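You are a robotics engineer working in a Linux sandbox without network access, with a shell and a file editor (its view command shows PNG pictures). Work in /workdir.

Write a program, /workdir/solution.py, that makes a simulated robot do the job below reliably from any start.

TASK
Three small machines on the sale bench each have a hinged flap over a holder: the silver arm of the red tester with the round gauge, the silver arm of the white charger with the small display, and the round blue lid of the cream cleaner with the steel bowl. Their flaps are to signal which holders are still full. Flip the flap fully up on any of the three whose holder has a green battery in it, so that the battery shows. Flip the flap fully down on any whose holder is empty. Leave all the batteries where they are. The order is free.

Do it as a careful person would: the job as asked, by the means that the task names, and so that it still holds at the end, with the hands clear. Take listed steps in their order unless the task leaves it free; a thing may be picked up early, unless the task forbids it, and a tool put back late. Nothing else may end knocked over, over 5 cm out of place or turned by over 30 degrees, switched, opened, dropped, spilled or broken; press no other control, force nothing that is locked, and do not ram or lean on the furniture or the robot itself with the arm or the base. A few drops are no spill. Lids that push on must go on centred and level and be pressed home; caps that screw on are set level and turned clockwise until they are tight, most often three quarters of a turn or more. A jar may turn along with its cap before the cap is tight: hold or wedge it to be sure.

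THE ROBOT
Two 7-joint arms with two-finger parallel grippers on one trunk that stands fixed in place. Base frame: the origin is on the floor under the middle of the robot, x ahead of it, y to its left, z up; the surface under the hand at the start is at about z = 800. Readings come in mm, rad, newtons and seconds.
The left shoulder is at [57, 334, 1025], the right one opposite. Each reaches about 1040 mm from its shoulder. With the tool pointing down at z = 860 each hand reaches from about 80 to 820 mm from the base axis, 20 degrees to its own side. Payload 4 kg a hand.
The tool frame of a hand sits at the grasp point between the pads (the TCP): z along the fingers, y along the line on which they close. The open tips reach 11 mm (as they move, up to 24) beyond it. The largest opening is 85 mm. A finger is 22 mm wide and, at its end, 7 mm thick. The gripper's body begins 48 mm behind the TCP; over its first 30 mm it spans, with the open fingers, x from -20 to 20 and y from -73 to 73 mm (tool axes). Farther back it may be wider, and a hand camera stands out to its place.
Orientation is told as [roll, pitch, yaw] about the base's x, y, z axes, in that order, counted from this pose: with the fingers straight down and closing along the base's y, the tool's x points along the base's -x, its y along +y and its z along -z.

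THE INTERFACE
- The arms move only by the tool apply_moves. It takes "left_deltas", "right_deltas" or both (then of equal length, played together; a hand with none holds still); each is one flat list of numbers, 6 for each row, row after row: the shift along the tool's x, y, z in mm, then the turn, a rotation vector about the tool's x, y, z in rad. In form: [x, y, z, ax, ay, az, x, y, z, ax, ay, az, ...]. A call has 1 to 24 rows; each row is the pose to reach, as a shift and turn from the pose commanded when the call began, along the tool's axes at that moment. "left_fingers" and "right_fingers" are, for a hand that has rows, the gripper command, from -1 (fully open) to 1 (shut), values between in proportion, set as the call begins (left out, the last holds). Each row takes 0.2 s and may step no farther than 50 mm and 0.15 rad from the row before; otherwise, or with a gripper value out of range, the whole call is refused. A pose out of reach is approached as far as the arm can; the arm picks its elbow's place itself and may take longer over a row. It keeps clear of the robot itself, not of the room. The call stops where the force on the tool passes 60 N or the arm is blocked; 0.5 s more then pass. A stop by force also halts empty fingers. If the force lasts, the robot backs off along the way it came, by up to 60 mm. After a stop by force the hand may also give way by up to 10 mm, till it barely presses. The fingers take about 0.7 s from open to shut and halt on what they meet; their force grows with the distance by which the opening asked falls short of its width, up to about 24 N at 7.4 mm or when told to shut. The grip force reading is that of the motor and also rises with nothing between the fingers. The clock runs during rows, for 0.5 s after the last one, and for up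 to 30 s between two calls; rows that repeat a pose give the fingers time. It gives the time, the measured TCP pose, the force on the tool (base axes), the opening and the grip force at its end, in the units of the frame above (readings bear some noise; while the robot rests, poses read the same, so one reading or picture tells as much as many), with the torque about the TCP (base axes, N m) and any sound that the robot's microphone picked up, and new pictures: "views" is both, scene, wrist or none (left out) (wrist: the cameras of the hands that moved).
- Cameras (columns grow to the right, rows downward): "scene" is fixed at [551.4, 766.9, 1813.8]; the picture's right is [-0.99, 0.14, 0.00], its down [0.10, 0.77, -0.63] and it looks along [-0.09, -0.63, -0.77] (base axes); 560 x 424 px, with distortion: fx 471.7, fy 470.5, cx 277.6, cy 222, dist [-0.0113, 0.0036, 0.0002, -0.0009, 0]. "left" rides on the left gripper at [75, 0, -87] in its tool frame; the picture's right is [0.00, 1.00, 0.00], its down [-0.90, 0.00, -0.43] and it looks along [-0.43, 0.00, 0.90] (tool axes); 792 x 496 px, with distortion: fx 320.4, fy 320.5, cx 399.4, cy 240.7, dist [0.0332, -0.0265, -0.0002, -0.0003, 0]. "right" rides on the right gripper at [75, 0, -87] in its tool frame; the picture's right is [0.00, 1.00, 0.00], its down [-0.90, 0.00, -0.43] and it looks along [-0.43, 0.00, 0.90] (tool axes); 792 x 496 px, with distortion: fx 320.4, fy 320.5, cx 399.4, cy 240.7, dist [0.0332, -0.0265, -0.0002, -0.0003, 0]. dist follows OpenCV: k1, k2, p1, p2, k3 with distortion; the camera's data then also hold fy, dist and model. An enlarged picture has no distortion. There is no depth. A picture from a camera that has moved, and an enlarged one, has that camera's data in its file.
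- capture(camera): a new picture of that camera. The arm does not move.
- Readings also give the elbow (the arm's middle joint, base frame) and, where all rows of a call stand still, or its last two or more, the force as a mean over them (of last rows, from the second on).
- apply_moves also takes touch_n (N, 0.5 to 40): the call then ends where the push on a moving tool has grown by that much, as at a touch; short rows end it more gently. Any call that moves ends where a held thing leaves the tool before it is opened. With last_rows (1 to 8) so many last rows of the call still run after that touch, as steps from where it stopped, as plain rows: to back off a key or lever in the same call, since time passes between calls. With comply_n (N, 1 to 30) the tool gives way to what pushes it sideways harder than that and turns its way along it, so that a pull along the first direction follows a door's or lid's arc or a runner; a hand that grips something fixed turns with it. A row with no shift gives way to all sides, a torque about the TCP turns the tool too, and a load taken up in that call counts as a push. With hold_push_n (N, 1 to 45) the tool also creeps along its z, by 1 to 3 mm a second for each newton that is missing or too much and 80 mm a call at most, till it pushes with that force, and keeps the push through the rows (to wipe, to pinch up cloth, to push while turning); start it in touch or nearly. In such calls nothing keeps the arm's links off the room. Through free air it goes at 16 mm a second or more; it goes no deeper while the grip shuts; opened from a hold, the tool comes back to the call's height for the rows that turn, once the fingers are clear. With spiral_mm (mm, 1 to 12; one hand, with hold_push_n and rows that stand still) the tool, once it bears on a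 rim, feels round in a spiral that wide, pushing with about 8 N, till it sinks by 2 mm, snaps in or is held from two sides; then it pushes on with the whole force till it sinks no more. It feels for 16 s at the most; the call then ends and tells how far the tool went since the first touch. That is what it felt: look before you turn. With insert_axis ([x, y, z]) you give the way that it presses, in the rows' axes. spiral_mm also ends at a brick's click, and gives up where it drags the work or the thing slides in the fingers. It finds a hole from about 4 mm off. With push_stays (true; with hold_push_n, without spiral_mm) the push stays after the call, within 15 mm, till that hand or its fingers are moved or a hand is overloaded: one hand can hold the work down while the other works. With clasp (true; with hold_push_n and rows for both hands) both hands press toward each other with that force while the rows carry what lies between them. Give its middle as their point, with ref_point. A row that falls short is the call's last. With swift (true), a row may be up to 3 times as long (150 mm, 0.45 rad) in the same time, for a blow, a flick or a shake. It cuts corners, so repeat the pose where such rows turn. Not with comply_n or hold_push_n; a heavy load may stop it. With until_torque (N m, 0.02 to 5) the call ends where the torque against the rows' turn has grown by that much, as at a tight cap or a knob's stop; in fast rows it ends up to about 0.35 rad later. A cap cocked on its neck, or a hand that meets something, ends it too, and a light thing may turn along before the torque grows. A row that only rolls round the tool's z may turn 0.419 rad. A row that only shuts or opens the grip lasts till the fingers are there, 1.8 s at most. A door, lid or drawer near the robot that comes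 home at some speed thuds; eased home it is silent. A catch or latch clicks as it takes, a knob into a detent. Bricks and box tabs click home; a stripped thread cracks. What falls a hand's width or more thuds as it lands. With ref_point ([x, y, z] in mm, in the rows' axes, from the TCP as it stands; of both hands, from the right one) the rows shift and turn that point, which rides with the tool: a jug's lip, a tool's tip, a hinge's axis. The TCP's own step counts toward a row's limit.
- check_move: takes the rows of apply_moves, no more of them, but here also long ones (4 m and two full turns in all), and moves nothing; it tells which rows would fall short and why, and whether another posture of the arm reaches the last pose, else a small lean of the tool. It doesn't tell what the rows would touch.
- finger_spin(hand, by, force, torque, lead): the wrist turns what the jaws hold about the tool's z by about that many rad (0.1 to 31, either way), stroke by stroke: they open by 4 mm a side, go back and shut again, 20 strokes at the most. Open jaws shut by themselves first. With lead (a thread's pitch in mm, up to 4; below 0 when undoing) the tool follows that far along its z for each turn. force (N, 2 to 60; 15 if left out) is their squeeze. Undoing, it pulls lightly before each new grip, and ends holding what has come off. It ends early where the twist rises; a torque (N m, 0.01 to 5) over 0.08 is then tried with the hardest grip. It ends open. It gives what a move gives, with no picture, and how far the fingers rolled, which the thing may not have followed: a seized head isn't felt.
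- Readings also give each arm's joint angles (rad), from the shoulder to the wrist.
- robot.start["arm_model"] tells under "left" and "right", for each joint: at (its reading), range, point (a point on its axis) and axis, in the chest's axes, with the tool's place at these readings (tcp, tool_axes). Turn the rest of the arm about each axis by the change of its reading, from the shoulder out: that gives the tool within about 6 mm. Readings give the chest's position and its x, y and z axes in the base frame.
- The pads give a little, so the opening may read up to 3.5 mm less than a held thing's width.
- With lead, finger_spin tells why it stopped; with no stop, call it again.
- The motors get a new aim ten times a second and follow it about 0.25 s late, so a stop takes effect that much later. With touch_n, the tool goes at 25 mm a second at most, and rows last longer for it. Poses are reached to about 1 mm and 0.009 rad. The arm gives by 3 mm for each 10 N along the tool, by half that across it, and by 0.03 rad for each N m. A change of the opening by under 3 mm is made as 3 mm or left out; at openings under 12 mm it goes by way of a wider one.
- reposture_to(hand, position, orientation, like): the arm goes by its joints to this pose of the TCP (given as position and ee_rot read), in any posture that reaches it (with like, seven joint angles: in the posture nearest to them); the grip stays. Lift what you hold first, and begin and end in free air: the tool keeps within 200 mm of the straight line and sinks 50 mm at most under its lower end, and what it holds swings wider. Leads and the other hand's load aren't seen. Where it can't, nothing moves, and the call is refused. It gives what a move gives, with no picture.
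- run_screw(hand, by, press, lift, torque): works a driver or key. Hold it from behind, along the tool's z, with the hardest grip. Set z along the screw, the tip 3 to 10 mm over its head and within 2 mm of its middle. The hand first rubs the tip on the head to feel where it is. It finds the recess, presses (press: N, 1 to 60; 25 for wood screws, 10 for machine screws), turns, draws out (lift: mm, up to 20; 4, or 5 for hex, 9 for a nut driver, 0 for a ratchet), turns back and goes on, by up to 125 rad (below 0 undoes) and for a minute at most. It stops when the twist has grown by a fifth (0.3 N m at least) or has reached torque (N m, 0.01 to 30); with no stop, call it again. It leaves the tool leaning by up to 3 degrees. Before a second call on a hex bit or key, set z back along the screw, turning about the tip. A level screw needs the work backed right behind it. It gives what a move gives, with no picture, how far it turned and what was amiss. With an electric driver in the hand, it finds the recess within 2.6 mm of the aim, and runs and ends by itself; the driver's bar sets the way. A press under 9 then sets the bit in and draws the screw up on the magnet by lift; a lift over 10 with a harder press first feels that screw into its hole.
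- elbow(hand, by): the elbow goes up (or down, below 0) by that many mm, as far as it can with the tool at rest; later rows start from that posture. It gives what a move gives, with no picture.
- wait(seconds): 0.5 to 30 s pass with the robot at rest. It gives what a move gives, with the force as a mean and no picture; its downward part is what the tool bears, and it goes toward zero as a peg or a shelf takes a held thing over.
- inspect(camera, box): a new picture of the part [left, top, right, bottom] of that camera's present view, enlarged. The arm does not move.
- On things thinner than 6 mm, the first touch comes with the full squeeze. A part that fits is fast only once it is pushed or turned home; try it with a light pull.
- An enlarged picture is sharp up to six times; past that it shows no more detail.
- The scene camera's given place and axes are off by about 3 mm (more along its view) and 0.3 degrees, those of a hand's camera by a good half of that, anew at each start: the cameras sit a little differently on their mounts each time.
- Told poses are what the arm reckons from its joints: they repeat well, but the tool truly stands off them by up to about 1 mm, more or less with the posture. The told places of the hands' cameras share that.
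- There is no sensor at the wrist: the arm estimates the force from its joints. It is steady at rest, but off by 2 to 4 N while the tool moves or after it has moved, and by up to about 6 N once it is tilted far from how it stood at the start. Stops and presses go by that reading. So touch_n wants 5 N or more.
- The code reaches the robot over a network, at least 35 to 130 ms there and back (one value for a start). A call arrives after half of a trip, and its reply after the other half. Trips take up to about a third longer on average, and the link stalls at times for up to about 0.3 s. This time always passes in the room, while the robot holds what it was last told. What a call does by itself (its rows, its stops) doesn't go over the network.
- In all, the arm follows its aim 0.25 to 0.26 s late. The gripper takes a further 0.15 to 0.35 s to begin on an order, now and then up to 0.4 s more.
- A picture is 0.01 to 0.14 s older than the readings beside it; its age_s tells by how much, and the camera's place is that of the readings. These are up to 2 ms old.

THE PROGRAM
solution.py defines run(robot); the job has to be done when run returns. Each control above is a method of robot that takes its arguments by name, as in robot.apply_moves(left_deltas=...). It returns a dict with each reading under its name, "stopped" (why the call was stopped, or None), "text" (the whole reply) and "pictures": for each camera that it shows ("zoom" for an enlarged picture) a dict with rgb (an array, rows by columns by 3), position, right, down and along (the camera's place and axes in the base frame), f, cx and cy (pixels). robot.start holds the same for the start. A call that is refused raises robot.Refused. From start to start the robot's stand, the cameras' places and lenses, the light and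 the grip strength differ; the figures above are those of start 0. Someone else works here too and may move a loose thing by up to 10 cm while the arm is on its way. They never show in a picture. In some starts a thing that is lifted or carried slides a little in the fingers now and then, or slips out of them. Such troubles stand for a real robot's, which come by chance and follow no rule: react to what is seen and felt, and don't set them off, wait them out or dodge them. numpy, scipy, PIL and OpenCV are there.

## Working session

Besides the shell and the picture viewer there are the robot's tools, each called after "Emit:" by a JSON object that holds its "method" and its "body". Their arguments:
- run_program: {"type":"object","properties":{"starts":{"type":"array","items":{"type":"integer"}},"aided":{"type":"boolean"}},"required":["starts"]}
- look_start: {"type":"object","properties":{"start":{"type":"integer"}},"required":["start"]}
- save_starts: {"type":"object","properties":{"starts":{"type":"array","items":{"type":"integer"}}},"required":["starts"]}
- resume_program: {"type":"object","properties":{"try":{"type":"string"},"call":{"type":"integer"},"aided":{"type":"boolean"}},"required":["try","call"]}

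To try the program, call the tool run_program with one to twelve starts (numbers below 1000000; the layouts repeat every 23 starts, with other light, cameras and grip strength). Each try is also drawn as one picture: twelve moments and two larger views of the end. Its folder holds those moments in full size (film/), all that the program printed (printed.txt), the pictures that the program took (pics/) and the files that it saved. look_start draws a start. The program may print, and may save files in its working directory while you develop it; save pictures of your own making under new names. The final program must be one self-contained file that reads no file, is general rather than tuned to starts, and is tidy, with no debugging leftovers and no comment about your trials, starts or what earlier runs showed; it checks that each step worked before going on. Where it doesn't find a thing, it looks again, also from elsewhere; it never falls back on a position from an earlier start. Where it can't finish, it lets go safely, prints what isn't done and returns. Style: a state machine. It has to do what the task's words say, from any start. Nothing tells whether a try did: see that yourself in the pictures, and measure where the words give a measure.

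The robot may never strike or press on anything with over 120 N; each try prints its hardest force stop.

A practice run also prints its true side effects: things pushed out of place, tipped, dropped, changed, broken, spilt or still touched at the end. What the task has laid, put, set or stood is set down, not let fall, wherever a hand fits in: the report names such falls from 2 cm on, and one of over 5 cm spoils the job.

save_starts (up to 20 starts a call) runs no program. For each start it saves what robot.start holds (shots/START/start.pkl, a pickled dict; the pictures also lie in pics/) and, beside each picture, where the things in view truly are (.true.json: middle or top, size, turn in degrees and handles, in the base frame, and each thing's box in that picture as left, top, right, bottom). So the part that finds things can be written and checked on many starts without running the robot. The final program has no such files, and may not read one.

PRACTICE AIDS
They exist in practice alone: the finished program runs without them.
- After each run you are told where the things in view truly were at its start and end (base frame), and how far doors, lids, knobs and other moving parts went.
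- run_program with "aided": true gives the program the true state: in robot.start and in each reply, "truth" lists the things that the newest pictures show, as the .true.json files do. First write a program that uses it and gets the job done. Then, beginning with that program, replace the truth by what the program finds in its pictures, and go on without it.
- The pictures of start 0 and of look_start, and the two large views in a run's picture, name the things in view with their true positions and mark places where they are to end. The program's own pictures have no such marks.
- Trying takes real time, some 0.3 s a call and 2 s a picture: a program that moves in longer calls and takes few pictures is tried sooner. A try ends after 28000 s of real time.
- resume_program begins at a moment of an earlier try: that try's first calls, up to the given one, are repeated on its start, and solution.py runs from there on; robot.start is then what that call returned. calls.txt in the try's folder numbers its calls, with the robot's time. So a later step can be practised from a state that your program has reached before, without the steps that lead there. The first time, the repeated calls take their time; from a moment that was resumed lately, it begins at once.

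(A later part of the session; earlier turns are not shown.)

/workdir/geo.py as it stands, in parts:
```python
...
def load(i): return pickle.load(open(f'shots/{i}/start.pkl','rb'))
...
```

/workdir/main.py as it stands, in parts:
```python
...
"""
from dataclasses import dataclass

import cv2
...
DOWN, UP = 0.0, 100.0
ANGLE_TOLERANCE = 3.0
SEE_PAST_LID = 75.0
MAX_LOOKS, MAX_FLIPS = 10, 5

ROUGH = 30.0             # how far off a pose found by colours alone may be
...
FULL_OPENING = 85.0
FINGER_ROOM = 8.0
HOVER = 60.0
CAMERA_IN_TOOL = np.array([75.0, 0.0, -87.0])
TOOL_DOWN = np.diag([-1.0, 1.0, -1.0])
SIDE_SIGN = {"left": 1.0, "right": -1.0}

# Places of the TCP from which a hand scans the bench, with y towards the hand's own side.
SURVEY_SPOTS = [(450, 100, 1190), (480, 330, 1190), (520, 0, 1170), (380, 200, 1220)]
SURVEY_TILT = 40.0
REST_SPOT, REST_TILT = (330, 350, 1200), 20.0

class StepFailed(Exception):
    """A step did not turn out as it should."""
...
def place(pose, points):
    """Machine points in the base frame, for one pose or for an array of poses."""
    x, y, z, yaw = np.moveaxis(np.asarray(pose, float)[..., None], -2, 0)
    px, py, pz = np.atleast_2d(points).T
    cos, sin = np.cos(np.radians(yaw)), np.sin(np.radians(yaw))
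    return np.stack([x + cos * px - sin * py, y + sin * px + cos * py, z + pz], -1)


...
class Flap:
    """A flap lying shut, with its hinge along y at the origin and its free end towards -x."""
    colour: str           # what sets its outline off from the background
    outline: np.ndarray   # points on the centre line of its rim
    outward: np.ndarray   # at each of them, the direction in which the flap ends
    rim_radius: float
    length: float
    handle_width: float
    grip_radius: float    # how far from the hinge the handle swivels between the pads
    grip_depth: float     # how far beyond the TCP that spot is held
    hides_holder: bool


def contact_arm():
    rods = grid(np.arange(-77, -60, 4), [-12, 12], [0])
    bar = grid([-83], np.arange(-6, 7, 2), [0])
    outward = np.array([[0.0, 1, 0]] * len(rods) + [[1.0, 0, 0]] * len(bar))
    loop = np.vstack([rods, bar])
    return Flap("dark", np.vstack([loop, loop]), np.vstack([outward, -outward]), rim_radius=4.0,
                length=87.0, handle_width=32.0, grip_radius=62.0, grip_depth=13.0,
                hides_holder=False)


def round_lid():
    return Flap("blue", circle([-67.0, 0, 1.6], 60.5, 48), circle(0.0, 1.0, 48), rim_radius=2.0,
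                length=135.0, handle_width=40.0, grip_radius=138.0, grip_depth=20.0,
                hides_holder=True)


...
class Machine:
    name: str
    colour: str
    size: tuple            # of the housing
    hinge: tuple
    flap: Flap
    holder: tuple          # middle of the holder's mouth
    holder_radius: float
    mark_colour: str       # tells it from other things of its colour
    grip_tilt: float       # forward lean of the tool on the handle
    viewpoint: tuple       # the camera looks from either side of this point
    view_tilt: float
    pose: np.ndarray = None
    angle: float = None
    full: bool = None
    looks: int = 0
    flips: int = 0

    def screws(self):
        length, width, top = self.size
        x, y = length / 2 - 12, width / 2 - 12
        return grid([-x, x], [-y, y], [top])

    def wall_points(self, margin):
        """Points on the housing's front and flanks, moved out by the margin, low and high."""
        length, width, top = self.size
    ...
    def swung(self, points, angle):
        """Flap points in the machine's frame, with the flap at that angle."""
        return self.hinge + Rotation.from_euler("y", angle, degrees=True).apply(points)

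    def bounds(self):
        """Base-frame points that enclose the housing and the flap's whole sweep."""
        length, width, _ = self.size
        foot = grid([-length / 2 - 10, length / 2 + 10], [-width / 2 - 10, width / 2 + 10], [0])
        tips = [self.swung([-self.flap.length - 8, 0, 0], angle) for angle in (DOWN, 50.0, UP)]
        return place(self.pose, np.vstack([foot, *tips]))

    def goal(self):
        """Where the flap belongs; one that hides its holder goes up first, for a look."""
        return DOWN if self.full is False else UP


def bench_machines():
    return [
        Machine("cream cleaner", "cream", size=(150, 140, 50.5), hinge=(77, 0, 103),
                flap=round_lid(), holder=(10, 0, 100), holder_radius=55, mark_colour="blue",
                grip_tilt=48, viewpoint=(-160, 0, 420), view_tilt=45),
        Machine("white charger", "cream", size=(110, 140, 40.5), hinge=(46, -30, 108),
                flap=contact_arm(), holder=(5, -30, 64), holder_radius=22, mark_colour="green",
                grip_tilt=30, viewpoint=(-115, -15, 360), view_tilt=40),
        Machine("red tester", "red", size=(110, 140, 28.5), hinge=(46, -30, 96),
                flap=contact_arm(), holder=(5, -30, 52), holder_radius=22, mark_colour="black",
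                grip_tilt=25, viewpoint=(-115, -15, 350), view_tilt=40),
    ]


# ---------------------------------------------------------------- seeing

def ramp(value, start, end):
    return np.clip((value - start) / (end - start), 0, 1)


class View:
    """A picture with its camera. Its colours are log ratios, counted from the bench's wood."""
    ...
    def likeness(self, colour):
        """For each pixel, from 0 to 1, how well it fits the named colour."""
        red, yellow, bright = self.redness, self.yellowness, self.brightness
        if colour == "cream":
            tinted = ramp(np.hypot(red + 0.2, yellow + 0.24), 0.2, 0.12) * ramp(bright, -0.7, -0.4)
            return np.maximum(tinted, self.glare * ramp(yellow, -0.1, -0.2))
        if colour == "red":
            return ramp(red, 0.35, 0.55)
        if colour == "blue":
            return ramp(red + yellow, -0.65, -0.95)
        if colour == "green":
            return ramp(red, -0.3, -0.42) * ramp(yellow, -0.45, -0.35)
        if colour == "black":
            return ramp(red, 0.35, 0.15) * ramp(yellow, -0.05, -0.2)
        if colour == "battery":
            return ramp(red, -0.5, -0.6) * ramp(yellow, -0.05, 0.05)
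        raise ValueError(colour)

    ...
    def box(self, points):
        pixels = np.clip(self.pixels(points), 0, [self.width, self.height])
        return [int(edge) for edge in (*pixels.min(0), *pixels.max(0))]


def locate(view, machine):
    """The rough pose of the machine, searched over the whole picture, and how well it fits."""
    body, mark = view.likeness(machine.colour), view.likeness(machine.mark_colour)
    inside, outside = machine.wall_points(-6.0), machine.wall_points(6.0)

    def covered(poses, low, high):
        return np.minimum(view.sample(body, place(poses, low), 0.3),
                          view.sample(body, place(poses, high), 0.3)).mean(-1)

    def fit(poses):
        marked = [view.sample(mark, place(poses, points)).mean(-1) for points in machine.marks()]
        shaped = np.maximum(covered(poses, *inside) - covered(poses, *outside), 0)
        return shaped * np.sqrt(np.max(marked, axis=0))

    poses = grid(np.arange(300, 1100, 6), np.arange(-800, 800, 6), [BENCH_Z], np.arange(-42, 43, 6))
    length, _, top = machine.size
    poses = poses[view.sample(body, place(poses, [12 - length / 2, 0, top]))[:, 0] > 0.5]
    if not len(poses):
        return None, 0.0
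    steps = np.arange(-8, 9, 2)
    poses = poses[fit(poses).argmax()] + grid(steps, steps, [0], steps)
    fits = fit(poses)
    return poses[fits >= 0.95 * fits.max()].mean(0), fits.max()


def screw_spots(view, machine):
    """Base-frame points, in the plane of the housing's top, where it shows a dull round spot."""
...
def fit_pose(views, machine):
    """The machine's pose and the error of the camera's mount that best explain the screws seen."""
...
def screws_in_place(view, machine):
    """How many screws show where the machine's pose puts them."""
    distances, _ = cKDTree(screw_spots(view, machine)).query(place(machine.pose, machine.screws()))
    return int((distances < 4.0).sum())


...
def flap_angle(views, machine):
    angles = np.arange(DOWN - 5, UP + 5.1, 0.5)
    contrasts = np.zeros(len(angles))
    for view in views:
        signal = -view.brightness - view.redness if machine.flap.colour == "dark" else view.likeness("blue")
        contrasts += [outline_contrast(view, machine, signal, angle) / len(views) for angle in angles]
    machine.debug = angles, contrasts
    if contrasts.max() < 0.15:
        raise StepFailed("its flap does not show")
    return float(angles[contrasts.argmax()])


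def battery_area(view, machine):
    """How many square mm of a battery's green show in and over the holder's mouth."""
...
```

```bash
cd /workdir && python3 - <<'E'
s=open('main.py').read()
s=s.replace('''    size: tuple            # of the housing
''','''    size: tuple            # of the housing
    screw_inset: float
''').replace('length / 2 - 12, width / 2 - 12','length / 2 - self.screw_inset, width / 2 - self.screw_inset')
s=s.replace('''    grip_tilt: float  ''','''    battery_shows: float   # the least area of green that means a battery
    grip_tilt: float  ''')
a=s.index('def bench_machines');b=s.index('# ---------------------------------------------------------------- seeing')
s=s[:a]+'''def bench_machines():
    return [
        Machine("cream cleaner", "cream", size=(150, 140, 50.2), screw_inset=13,
                hinge=(76.5, 0, 103), flap=round_lid(), holder=(10, 0, 100), holder_radius=55,
                mark_colour="blue", battery_shows=50, grip_tilt=48, viewpoint=(-160, 0, 420),
                view_tilt=45),
        Machine("white charger", "cream", size=(110, 140, 40.2), screw_inset=12,
                hinge=(45.5, -30, 108), flap=contact_arm(), holder=(5, -30, 64), holder_radius=22,
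                mark_colour="green", battery_shows=110, grip_tilt=30, viewpoint=(-115, -15, 360),
                view_tilt=40),
        Machine("red tester", "red", size=(110, 140, 28.2), screw_inset=12,
                hinge=(45.5, -30, 96), flap=contact_arm(), holder=(5, -30, 52), holder_radius=22,
                mark_colour="black", battery_shows=80, grip_tilt=25, viewpoint=(-115, -15, 350),
                view_tilt=40),
    ]


'''+s[b:]
s=s.replace('ramp(yellow, -0.05, 0.05)','ramp(yellow, 0.0, 0.1)').replace("    machine.debug = angles, contrasts\n","")
s=s.replace('''    hides_holder: bool

''','''    overrun: float        # how far past its stop it is led, to take up the give of the grip
    hides_holder: bool

''').replace('''grip_depth=13.0,
                hides_holder=False''','''grip_depth=13.0,
                overrun=2.5, hides_holder=False''').replace('''grip_depth=20.0,
                hides_holder=True''','''grip_depth=20.0,
                overrun=1.0, hides_holder=True''')
s=s.replace('''from dataclasses import dataclass
''','''from collections import namedtuple
from dataclasses import dataclass
from enum import Enum, auto
''')
s+='''

# ---------------------------------------------------------------- moving

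Pose = namedtuple("Pose", "point axes")


def tool_axes(tilt, yaw=0.0, roll=180.0):
    """The tool pointing down and leaning forward by the tilt; rolled, its camera is on the far side."""
    return (Rotation.from_euler("yz", [-tilt, yaw], degrees=True).as_matrix() @ TOOL_DOWN
            @ Rotation.from_euler("z", roll, degrees=True).as_matrix())


def view_pose(machine, aside):
    axes = tool_axes(machine.view_tilt, machine.pose[3])
    camera = place(machine.pose, np.add(machine.viewpoint, [0, aside, 0]))[0]
    return Pose(camera - axes @ CAMERA_IN_TOOL, axes)


def grip_pose(machine, tilt, angle, clearance=0.0):
    """The tool on the handle, or drawn back from it by the clearance, with the flap at that angle."""
    axes = tool_axes(tilt, machine.pose[3])
    handle = place(machine.pose, machine.swung([-machine.flap.grip_radius, 0, 0], angle))[0]
    return Pose(handle - axes[:, 2] * (machine.flap.grip_depth + clearance), axes)


class Hand:
    """One arm. It keeps its aim, the pose last commanded, from which a call's rows are counted."""

    def __init__(self, robot, side):
        self.robot, self.side = robot, side
        self.reply = robot.start
        self.aim = self.measured()

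    def reading(self, name):
        return self.reply[f"{self.side}_{name}"]

    def measured(self):
        turn = Rotation.from_euler("xyz", self.reading("ee_rot")).as_matrix()
        return Pose(np.array(self.reading("position"), float), turn @ TOOL_DOWN)

    def deltas(self, poses):
        point, axes = self.aim
        rows = [np.r_[axes.T @ (pose.point - point), Rotation.from_matrix(axes.T @ pose.axes).as_rotvec()]
                for pose in poses]
        return {f"{self.side}_deltas": np.ravel(rows).tolist()}

    def reaches(self, poses):
        return "short" not in self.robot.check_move(**self.deltas(poses))["text"]

    def move(self, poses, stride=ROW_SHIFT, opening=None, **options):
        """Go through the poses in straight lines."""
        rows = []
        for start, end in zip([self.aim, *poses], poses):
            shift = end.point - start.point
            turn = Rotation.from_matrix(start.axes.T @ end.axes).as_rotvec()
            count = int(max(np.linalg.norm(shift) / stride, np.linalg.norm(turn) / ROW_TURN)) + 1
            rows += [Pose(start.point + shift * part,
                          start.axes @ Rotation.from_rotvec(turn * part).as_matrix())
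                     for part in np.arange(1, count + 1) / count]
        if opening is not None:
            options[f"{self.side}_fingers"] = 1 - 2 * opening / FULL_OPENING
        for first in range(0, len(rows), ROWS_PER_CALL):
            call = rows[first:first + ROWS_PER_CALL]
            self.reply = self.robot.apply_moves(**self.deltas(call), **options)
            if self.reply["stopped"]:
                self.aim = self.measured()
                raise StepFailed(f"the {self.side} hand was stopped: {self.reply['stopped']}")
            self.aim = call[-1]

    def travel(self, pose, opening=None):
        """Go to the pose through free air, and tell whether the hand got there."""
        for _ in range(2):
            self.move([pose], opening=opening)
            if np.linalg.norm(self.measured().point - pose.point) < 3.0:
                return True
            self.aim = self.measured()
        return False

    def set_opening(self, opening):
        self.move([self.aim] * 4, opening=opening)

    def rest_pose(self, tilt=REST_TILT, roll=180.0):
        return Pose(np.multiply(REST_SPOT, [1, SIDE_SIGN[self.side], 1]), tool_axes(tilt, roll=roll))

    def turn_camera_out(self):
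        """Go to rest by half a roll, in the direction in which the wrist has room for it."""
        arm = self.robot.start["arm_model"][self.side]
        wrist = arm["joints"][-1]
        room = np.mean(wrist["range"]) - wrist["at"]
        way = np.sign(room * np.dot(wrist["axis"], arm["tool_axes"][2]))
        self.move([self.rest_pose(0.0, 90.0 * way), self.rest_pose()], opening=FULL_OPENING)

    def look(self):
        return View(self.robot.capture(camera=self.side)["pictures"][self.side])

    def look_closer(self, view, points):
        left, top, right, bottom = view.box(points)
        if min(right - left, bottom - top) < 40:
            raise StepFailed("it is out of the camera's view")
        reply = self.robot.inspect(camera=self.side, box=[left, top, right, bottom])
        return View(reply["pictures"]["zoom"], view.wood)


# ---------------------------------------------------------------- the job

class State(Enum):
    PREPARE = auto()
    CHOOSE = auto()
    SEARCH = auto()
    INSPECT = auto()
    DECIDE = auto()
    APPROACH = auto()
    GRIP = auto()
    SWING = auto()
    RELEASE = auto()
    PARK = auto()
    END = auto()


class Job:
    """The state machine. Each state is the method of its name and returns the next state."""

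    def __init__(self, robot):
        self.robot = robot
        self.hands = {side: Hand(robot, side) for side in SIDE_SIGN}
        self.hand = self.hands["right"]
        self.machines = bench_machines()
        self.machine = None
        self.mount = None       # error of the camera's mount, as last estimated
        self.tilt = None        # lean of the tool for the flip under way

    def run(self):
        state = State.PREPARE
        while state is not State.END:
            try:
                state = getattr(self, state.name.lower())()
            except (StepFailed, self.robot.Refused) as trouble:
                state = self.recover(state, trouble)
        for machine in self.machines:
            if not machine.done:
                print(f"Not done: the flap of the {machine.name} ({machine.trouble}).")

    def recover(self, state, trouble):
        """The state in which to go on after a step has failed."""
        print(f"{state.name}: {trouble}")
        if self.machine:
            self.machine.trouble = str(trouble)
        if state in (State.GRIP, State.SWING):
            return State.RELEASE
        if state is State.INSPECT:
            self.machine.pose = None
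        if state in (State.SEARCH, State.INSPECT, State.APPROACH):
            return State.CHOOSE
        return State.END if state is State.PARK else State.PARK

    def take_hand(self, side):
        """Work with this hand from now on, with the other one out of its way."""
        if self.hand.side != side:
            self.hand.travel(self.hand.rest_pose())
            self.hand = self.hands[side]

    def prepare(self):
        for hand in self.hands.values():
            hand.turn_camera_out()
        return State.CHOOSE

    def choose(self):
        waiting = [machine for machine in self.machines if not machine.done and machine.looks < MAX_LOOKS]
        if not waiting:
            return State.PARK
        self.machine = waiting[0]
        self.machine.looks += 1
        return State.SEARCH if self.machine.pose is None else State.INSPECT

    def search(self):
        """Scan the bench, from another spot each time, for the machines whose place is unknown."""
        side, spot = SURVEY_SPOTS[self.machine.searches % len(SURVEY_SPOTS)]
        self.machine.searches += 1
        self.take_hand(side)
        self.hand.travel(Pose(np.array(spot, float), tool_axes(SURVEY_TILT)), FULL_OPENING)
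        view = self.hand.look()
        for machine in self.machines:
            if machine.pose is None:
                machine.pose = locate(view, machine)
        if self.machine.pose is None:
            raise StepFailed(f"the {self.machine.name} is not in view")
        return State.INSPECT

    def inspect(self):
        """Measure the machine's pose, its flap's angle and its holder's content from two sides."""
        machine, views = self.machine, []
        self.take_hand("left" if place(machine.pose, machine.hinge)[0, 1] > 0 else "right")
        baseline = BASELINES[machine.looks % len(BASELINES)]
        for aside in baseline * np.array([0.5, -0.5]) * SIDE_SIGN[self.hand.side]:
            self.hand.travel(view_pose(machine, aside), FULL_OPENING)
            view = self.hand.look()
            pose = locate(view, machine)
            if pose is None:
                raise StepFailed(f"the {machine.name} is not in view")
            moved = np.linalg.norm((pose - machine.pose)[:2]) > ROUGH
            machine.pose = pose
            if moved:
                return State.CHOOSE
            views.append(self.hand.look_closer(view, machine.bounds()))
        machine.pose, self.mount = fit_pose(views, machine)
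        for view in views:
            view.mount = self.mount
        machine.angle = flap_angle(views, machine)
        if not machine.flap.hides_holder or machine.angle > SEE_PAST_LID:
            machine.full = bool(np.mean([battery_area(view, machine) for view in views])
                                > machine.battery_shows)
        return State.DECIDE

    def decide(self):
        machine = self.machine
        if machine.full is not None and abs(machine.angle - machine.goal()) <= ANGLE_TOLERANCE:
            machine.done = True
            print(f"The {machine.name} is {'full, its flap up' if machine.full else 'empty, its flap down'}.")
            return State.CHOOSE
        machine.trouble = f"last seen at {machine.angle:.0f} degrees"
        return State.APPROACH if machine.looks < MAX_LOOKS else State.CHOOSE

    def approach(self):
        """Hover before the handle and make sure that the machine still stands where it was seen."""
        machine, hand = self.machine, self.hand
        for self.tilt in machine.grip_tilt + np.array([0.0, 10.0, 20.0, -10.0]):
            hover = grip_pose(machine, self.tilt, machine.angle, HOVER)
            arc = [grip_pose(machine, self.tilt, angle)
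                   for angle in np.linspace(machine.angle, machine.goal(), 5)]
            if hand.reaches([hover, *arc]):
                break
        else:
            raise StepFailed("its handle is out of reach")
        if not hand.travel(hover):
            raise StepFailed("the hand does not get to the handle")
        view = hand.look_closer(hand.look(), place(machine.pose, machine.screws() * [1.3, 1.3, 1]))
        view.mount = self.mount
        if not screws_in_place(view, machine):
            raise StepFailed(f"the {machine.name} is not where it was")
        return State.GRIP

    def grip(self):
        machine, hand = self.machine, self.hand
        hand.set_opening(machine.flap.handle_width + 2 * FINGER_ROOM)
        hand.move([grip_pose(machine, self.tilt, machine.angle)], stride=15.0, touch_n=10)
        hand.set_opening(0.0)
        if abs(hand.reading("opening") - machine.flap.handle_width) > 4.0:
            raise StepFailed("the fingers are not on the handle")
        return State.SWING

    def swing(self):
        """Lead the handle round the hinge, letting it swivel between the pads, and ease it home."""
        machine = self.machine
        way = 1.0 if machine.goal() == UP else -1.0
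        end = machine.goal() + way * machine.flap.overrun
        ease = end - way * min(EASE_OVER, abs(end - machine.angle))
        for start, stop, step in ((machine.angle, ease, 4.0), (ease, end, 0.4)):
            angles = np.linspace(start, stop, int(abs(stop - start) / step) + 2)[1:]
            self.hand.move([grip_pose(machine, self.tilt, angle) for angle in angles], touch_n=25)
        return State.RELEASE

    def release(self):
        hand = self.hand
        hand.set_opening(self.machine.flap.handle_width + 2 * FINGER_ROOM)
        hand.move([Pose(hand.aim.point - HOVER * hand.aim.axes[:, 2], hand.aim.axes)], stride=20.0)
        return State.CHOOSE

    def park(self):
        self.hand.travel(self.hand.rest_pose())
        return State.END


def run(robot):
    Job(robot).run()
'''
s=s.replace('''    looks: int = 0
    flips: int = 0
''','''    done: bool = False
    searches: int = 0
    looks: int = 0
    trouble: str = "not reached"
''').replace('MAX_LOOKS, MAX_FLIPS = 10, 5','MAX_LOOKS = 10')
s=s.replace('''HOVER = 60.0
''','''HOVER = 60.0
EASE_OVER = 8.0
ROW_SHIFT, ROW_TURN, ROWS_PER_CALL = 40.0, 0.13, 24
''')
a=s.index('# Places of the TCP from');b=s.index('REST_SPOT, REST_TILT')
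s=s[:a]+'''SURVEY_SPOTS = [("right", (450, -100, 1190)), ("left", (450, 100, 1190)),
                ("right", (480, -330, 1190)), ("left", (480, 330, 1190))]
SURVEY_TILT = 42.0
BASELINES = (160.0, 200.0, 200.0)
'''+s[b:]
s=s.replace('''    """The rough pose of the machine, searched over the whole picture, and how well it fits."""''','''    """The rough pose of the machine, searched over the whole picture, or None."""''').replace("        return None, 0.0\n","        return None\n").replace("    return poses[fits >= 0.95 * fits.max()].mean(0), fits.max()","    return poses[fits >= 0.95 * fits.max()].mean(0) if fits.max() > 0.35 else None")
open('main.py','w').write(s)
E
python3 - <<'E'
import pickle
s=pickle.load(open('/workdir/shots/0/start.pkl','rb'))
import pprint;pprint.pprint(s['arm_model']['left'],width=200); print(s['arm_model'].keys())
E
```

```text
{'at': [-0.60877, 0.09442, 0.20717, 1.28735, -0.01937, 1.76243, -2.33001],
 'axis': [[0.0, 0.0, -1.0], [-0.5718, 0.8204, 0.0], [0.0773, 0.0539, 0.9956], [-0.7276, 0.6857, 0.0194], [0.676, 0.712, 0.1899], [-0.7252, 0.6885, 0.0003], [-0.0005, -0.0001, -1.0]],
 'point': [[60.0, 330.0, -128.4], [56.9, 334.4, 0.0], [69.5, 351.0, 209.4], [90.4, 357.9, 418.8], [236.0, 502.0, 458.2], [307.7, 577.3, 478.4], [307.8, 577.1, 310.9]],
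 'range': [[-3.05433, 3.05433], [-2.19911, 2.19911], [-3.05433, 3.05433], [0.03491, 2.53073], [-3.05433, 3.05433], [-2.04204, 2.04204], [-3.05433, 3.05433]],
 'slides': [False, False, False, False, False, False, False],
 'tcp': [307.7, 577.1, 168.9],
 'tool_axes': [[-1.0, 0.0003, 0.0005], [0.0003, 1.0, -0.0001], [-0.0005, -0.0001, -1.0]]}
dict_keys(['left', 'right'])
```

```bash
cd /workdir && python3 - <<'E'
s=open('main.py').read()
s=s.replace('''        wrist = arm["joints"][-1]
        room = np.mean(wrist["range"]) - wrist["at"]
        way = np.sign(room * np.dot(wrist["axis"], arm["tool_axes"][2]))
''','''        room = np.mean(arm["range"][-1]) - arm["at"][-1]
        way = np.sign(room * np.dot(arm["axis"][-1], arm["tool_axes"][2]))
''')
open('main.py','w').write(s)
E
cat > dbg.py <<'E'


# ======== development logging
np.set_printoptions(precision=1, suppress=True, linewidth=200)
def _wrap():
    g = globals()
    lo, fp, oc, fa, ba, sp, mv, ms = locate, fit_pose, outline_contrast, flap_angle, battery_area, screws_in_place, Hand.move, match_screws
    def _locate(v, m):
        p = lo(v, m); print('  locate', m.name, p); return p
    def _fit(vs, m):
        n = ''.join(str(k) for _, k, _ in ms(vs, m))
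        try: p, mt = fp(vs, m)
        except StepFailed: print('  screws', n); raise
        print('  FIT', m.name, 'hinge', place(p, m.hinge)[0], 'yaw %.1f' % p[3], 'mount', mt, 'screws', n); return p, mt
    C = []
    def _oc(v, m, s, a):
        c = oc(v, m, s, a); C.append((a, c)); return c
    def _fa(vs, m):
        C.clear()
        try: return fa(vs, m)
        finally:
            A, c = np.array(C).reshape(len(vs), -1, 2).mean(0).T; b = A[c.argmax()]
            print('  ANGLE', m.name, b, 'c %.2f 2nd %.2f' % (c.max(), c[abs(A - b) > 8].max()), 'bat', [round(ba(v, m)) for v in vs])
    def _sp(v, m):
        print('  HOVER', m.name, cKDTree(screw_spots(v, m)).query(place(m.pose, m.screws()))[0]); return sp(v, m)
    def _mv(self, poses, *a, **k):
        try: mv(self, poses, *a, **k)
        finally:
            r = self.reply
            h = [l for l in r['text'].split('\n') if l.startswith('heard')]
            e = self.measured().point - poses[-1].point
            if h or k.get('touch_n') or k.get('opening') == 0 or np.linalg.norm(e) > 2:
                print('    mv', self.side[0], r['t'], 'err', e, 'F', self.reading('ft_force'), 'op', self.reading('opening'), *h)
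    g.update(locate=_locate, fit_pose=_fit, outline_contrast=_oc, flap_angle=_fa, screws_in_place=_sp); Hand.move = _mv
_wrap()
E
cat main.py dbg.py > solution.py && python3 -c "import solution"
```

```text
(no output)
```

Emit:
{"method": "run_program", "body": {"starts": [4]}}

```text
start 4: the program ran to its end; ended at 131 s after 77 calls; force stops 0; side effects: none; picture: runs/011_start4/film.png
truly, at the start (base frame, mm): battery tester contact arm middle [746.0, 170.0, 930.0], turned to 100.0 degrees (shut 0.0, open 100.0); jewelry cleaner lid middle [865.0, -230.0, 975.0], turned to 100.0 degrees (shut 0.0, open 100.0); charger contact arm middle [767.0, -30.0, 910.0], turned to 4.1 degrees (shut 0.0, open 100.0); daylight light bulb middle [535.0, 520.0, 869.0], turned 90.0 degrees; porch light bulb middle [535.0, 600.0, 869.0], turned 90.0 degrees; rhinestone brooch middle [517.0, -218.0, 809.0], turned -86.0 degrees; flashlight battery middle [504.0, -46.0, 834.0], turned -95.0 degrees; rhinestone brooch middle [518.0, -150.0, 809.0], turned -86.0 degrees; frosted light bulb middle [535.0, 680.0, 869.0], turned 90.0 degrees; brooch box middle [545.0, -220.0, 810.0], turned -90.0 degrees; rhinestone brooch middle [519.0, -282.0, 809.0], turned -97.0 degrees; flashlight battery middle [502.0, 24.0, 834.0], turned -84.0 degrees; rechargeable battery middle [565.0, 10.0, 834.0], turned 90.0 degrees; bulb holder block middle [535.0, 600.0, 820.0], turned -90.0 degrees; battery box middle [535.0, 20.0, 812.0], turned -90.0 degrees; ceramic cat figurine middle [525.0, 360.0, 851.0], turned -90.0 degrees
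truly, at the end (base frame, mm): battery tester contact arm middle [707.0, 170.0, 896.0], turned to 0.0 degrees (shut 0.0, open 100.0); jewelry cleaner lid middle [780.0, -230.0, 904.0], turned to -0.0 degrees (shut 0.0, open 100.0); charger contact arm middle [809.0, -32.0, 942.0], turned to 99.4 degrees (shut 0.0, open 100.0); jade vase middle [525.0, 230.0, 875.0], turned -90.0 degrees; parcel scale middle [355.0, -480.0, 809.0], turned -90.0 degrees; ceramic cat figurine middle [525.0, 360.0, 851.0], turned -90.0 degrees; daylight light bulb middle [535.0, 520.0, 869.0], turned 90.0 degrees; parcel scale tare button middle [269.0, -535.0, 819.0], slid to -0.0 (shut 0.0, open 2.0); rhinestone brooch middle [519.0, -282.0, 809.0], turned -97.0 degrees; water pitcher middle [595.0, -436.0, 865.0], turned 90.0 degrees
truly, parts that move: battery tester contact arm turns from 0 (shut) to 100 (open) degrees: 100 at the start, -0 to 100 on the way, 0 at the end; jewelry cleaner lid turns from 0 (shut) to 100 (open) degrees: 100 at the start, -0 to 100 on the way, -0 at the end; charger contact arm turns from 0 (shut) to 100 (open) degrees: 4.1 at the start, 4.1 to 100 on the way, 99.4 at the end; jewelry cleaner start button slides from 0 (shut) to 4 (open) mm: -0 at the start, -0 to -0 on the way, -0 at the end; parcel scale tare button slides from 0 (shut) to 2 (open) mm: -0 at the start, -0 to -0 on the way, -0 at the end; cash box lid turns from 0 (shut) to 105 (open) degrees: -0 at the start, -0 to -0 on the way, -0 at the end; gauge needle turns from 0 (shut) to 120 (open) degrees: -0 at the start, -0 to -0 on the way, -0 at the end; battery test button slides from 0 (shut) to 4 (open) mm: -0 at the start, -0 to -0 on the way, -0 at the end
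30.7  903.1] yaw 0.1 mount [-0.8  0. ] screws 012013
  ANGLE cream cleaner 99.5 c 0.53 2nd 0.23 bat [0, 0]
  HOVER cream cleaner [123.9 123.7   0.2   0.4]
    mv r 31.5 err [-0.6 -0.5 -0.9] F [-1.4, 1.9, 5.3] op 56.4
    mv r 33.5 err [-0.8 -0.1 -0.6] F [-2.5, 1.3, 4.6] op 38.9
    mv r 42.9 err [-4.9  0.1 -1.9] F [-9.3, -1.4, 4.9] op 38.9
    mv r 47.7 err [-6.   0.7  0.1] F [-12.6, -0.2, 6.8] op 38.9
    mv r 50.4 err [-6.1  0.7  0.2] F [-2.4, -0.2, 4.7] op 55.6
  locate cream cleaner [ 776. -232.  800.    0.]
  locate cream cleaner [ 773.3 -227.3  800.     0.7]
  FIT cream cleaner hinge [ 852.3 -230.8  903.1] yaw -0.2 mount [-0.9 -0.1] screws 012013
  ANGLE cream cleaner -0.5 c 0.50 2nd 0.19 bat [0, 0]
The cream cleaner is empty, its flap down.
  locate white charger [759.  -2. 800.  -3.]
  locate white charger [757.    2.  800.   -1.3]
  FIT white charger hinge [800.5 -30.5 908. ] yaw 0.1 mount [-0.4 -0.1] screws 0123013
  ANGLE white charger 5.0 c 0.43 2nd 0.10 bat [181, 248]
  HOVER white charger [0.2 0.1 0.1 0.3]
    mv r 68.3 err [-0.2  0.1 -0.5] F [-1.9, 2.2, 2.9] op 48.4
    mv r 70.3 err [-0.3  0.5 -0.2] F [-1.9, 3.4, 3.5] op 31.6
    mv r 75.5 err [-1.4 -0.2  1.4] F [-3.5, -0.7, 2.5] op 31.6
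    mv r 80.2 err [-0.6 -0.2  2. ] F [-6.1, -1.4, 6.1] op 31.6
  locate white charger [764.2  -0.9 800.   -4.5]
  locate white charger [762.3  -1.7 800.   -3.7]
  FIT white charger hinge [803.1 -32.5 908. ] yaw -0.0 mount [-0.4 -0. ] screws 0123013
  ANGLE white charger 100.0 c 0.34 2nd 0.08 bat [246, 291]
The white charger is full, its flap up.
  locate red tester [704.  202.5 800.    0. ]
  locate red tester [699.3 200.3 800.    1.7]
  FIT red tester hinge [742.  170.5 895.8] yaw 0.0 mount [ 1.8 -0.1] screws 012012
  ANGLE red tester 100.0 c 0.48 2nd 0.10 bat [0, 0]
    mv l 100.8 err [-0.7 -1.4  1.3] F [-0.2, -1.1, -1.9] op 85.2
  HOVER red tester [85.6  0.4  0.5  0.5]
    mv l 106.9 err [ 0.2  0.3 -0.3] F [-0.3, 0.5, -2.5] op 48.4
    mv l 108.8 err [-0.1 -0.7  0.7] F [-0.1, -2.1, -1.5] op 31.6
    mv l 114.3 err [-1.  -0.2  0.9] F [0.1, -2.4, -1.2] op 31.6
    mv l 119.1 err [-0.9 -0.2  3.2] F [-4.3, -0.1, 3.0] op 31.6 heard: click
    mv l 121.3 err [-0.9 -0.2  3.2] F [-0.4, -0.7, -2.3] op 48.4
  locate red tester [702. 204. 800.   1.]
  locate red tester [700.8 202.2 800.    2.5]
  FIT red tester hinge [740.9 170.4 895.8] yaw -0.6 mount [ 2.4 -0.1] screws 01012
  ANGLE red tester 1.0 c 0.27 2nd 0.09 bat [0, 0]
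The red tester is empty, its flap down.
```

View /workdir/runs/011_start4/film.png

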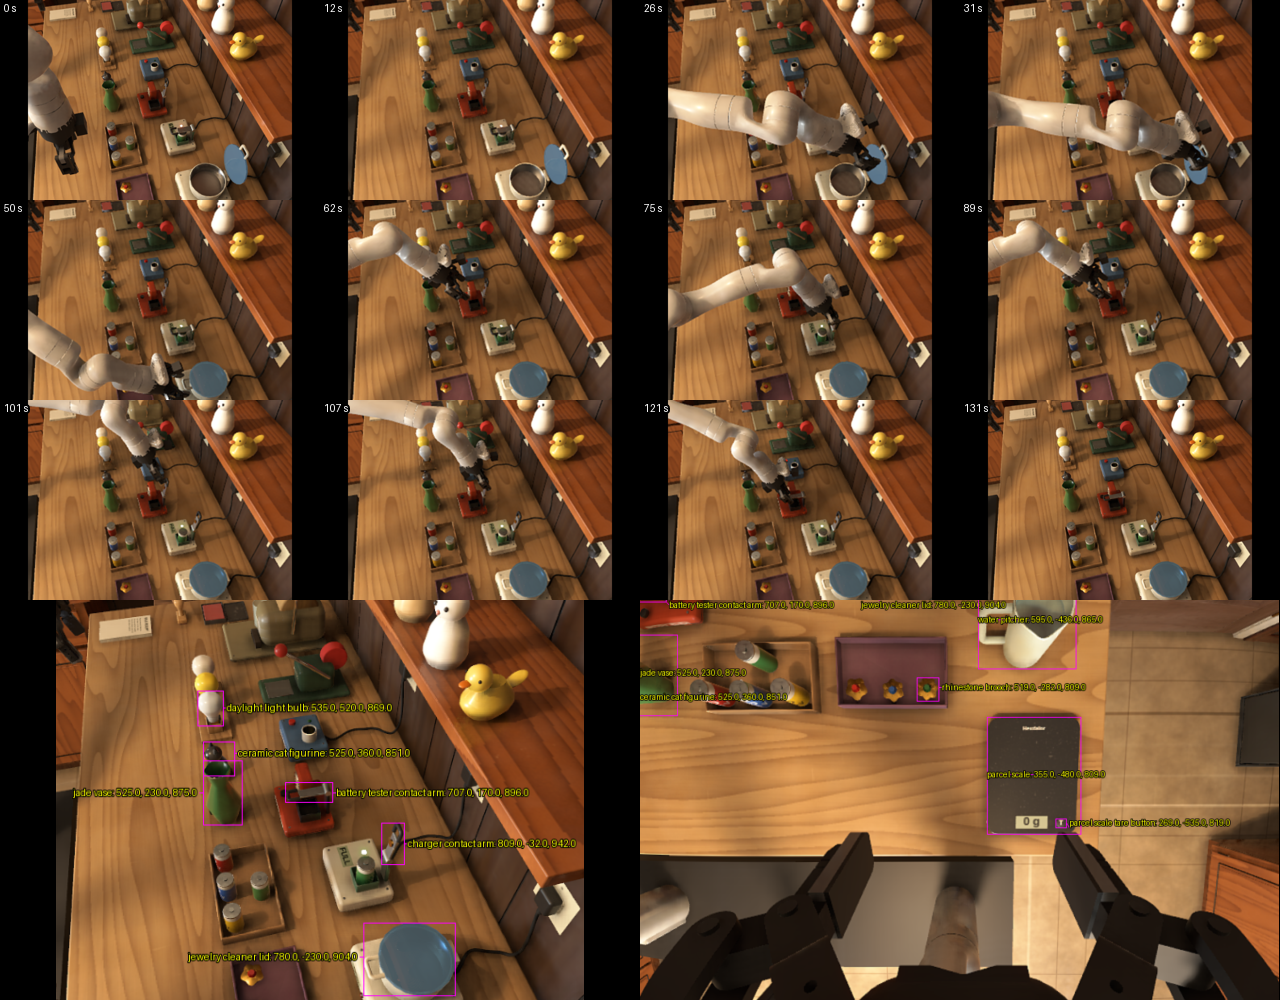

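```bash
cd /workdir && ls runs/011_start4 runs/011_start4/pics | head -30; cut -c1-260 runs/011_start4/calls.txt | sed -n 1,40p; head -12 runs/011_start4/printed.txt
```

```text
runs/011_start4:
calls.txt
film
film.png
pics
printed.txt
solution.py

runs/011_start4/pics:
000_left.json
000_left.png
000_right.json
000_right.png
000_scene.json
000_scene.png
008_right.json
008_right.png
011_right.json
011_right.png
012_zoom.json
012_zoom.png
014_right.json
014_right.png
015_zoom.json
015_zoom.png
019_right.json
019_right.png
020_zoom.json
020_zoom.png
032_right.json
1 5.4 s apply_moves
2 6.5 s apply_moves
3 11.8 s apply_moves
4 12.8 s apply_moves
5 14.8 s apply_moves
6 14.9 s capture
7 18.8 s apply_moves
8 18.8 s capture
9 19.7 s inspect
10 22.0 s apply_moves
11 22.1 s capture
12 22.9 s inspect
13 23.4 s check_move
14 26.0 s apply_moves
15 26.1 s capture
16 26.2 s inspect
17 28.5 s apply_moves
18 31.5 s apply_moves
19 33.5 s apply_moves
20 42.9 s apply_moves
21 47.7 s apply_moves
22 50.4 s apply_moves
23 51.7 s apply_moves
24 53.7 s apply_moves
25 53.8 s capture
26 54.6 s inspect
27 56.4 s apply_moves
28 56.5 s capture
29 57.2 s inspect
30 58.5 s apply_moves
31 58.6 s capture
32 59.0 s inspect
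33 60.8 s apply_moves
34 60.9 s capture
35 61.3 s inspect
36 61.7 s check_move
37 63.3 s apply_moves
38 63.3 s capture
39 63.4 s inspect
40 65.3 s apply_moves
  locate cream cleaner [ 768.  -228.7  800.     0.7]
  locate white charger [753.9  -1.  800.   -2.1]
  locate red tester [700.8 203.2 800.    0.5]
  locate cream cleaner [ 776. -232.  800.    0.]
  locate cream cleaner [ 773. -228.  800.    2.]
  FIT cream cleaner hinge [ 851.9 -230.7  903.1] yaw 0.1 mount [-0.8  0. ] screws 012013
  ANGLE cream cleaner 99.5 c 0.53 2nd 0.23 bat [0, 0]
  HOVER cream cleaner [123.9 123.7   0.2   0.4]
    mv r 31.5 err [-0.6 -0.5 -0.9] F [-1.4, 1.9, 5.3] op 56.4
    mv r 33.5 err [-0.8 -0.1 -0.6] F [-2.5, 1.3, 4.6] op 38.9
    mv r 42.9 err [-4.9  0.1 -1.9] F [-9.3, -1.4, 4.9] op 38.9
    mv r 47.7 err [-6.   0.7  0.1] F [-12.6, -0.2, 6.8] op 38.9
```

```bash
cd /workdir && sed -i 's/grip_radius=138.0, grip_depth=20.0/grip_radius=142.0, grip_depth=19.0/' main.py && cat main.py dbg.py > solution.py
cat > summ.py <<'E'
import sys,glob,re
for f in sorted(glob.glob('runs/*/printed.txt')):
    if int(f[5:8])<int(sys.argv[1]): continue
    print('==',f[5:].split('/')[0])
    for l in open(f):
        if re.search(sys.argv[2],l) and not (len(sys.argv)>3 and re.search(sys.argv[3],l)): print(l.rstrip().replace('cream ','').replace('white ','').replace('red ',''))
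E
```

```text
(no output)
```

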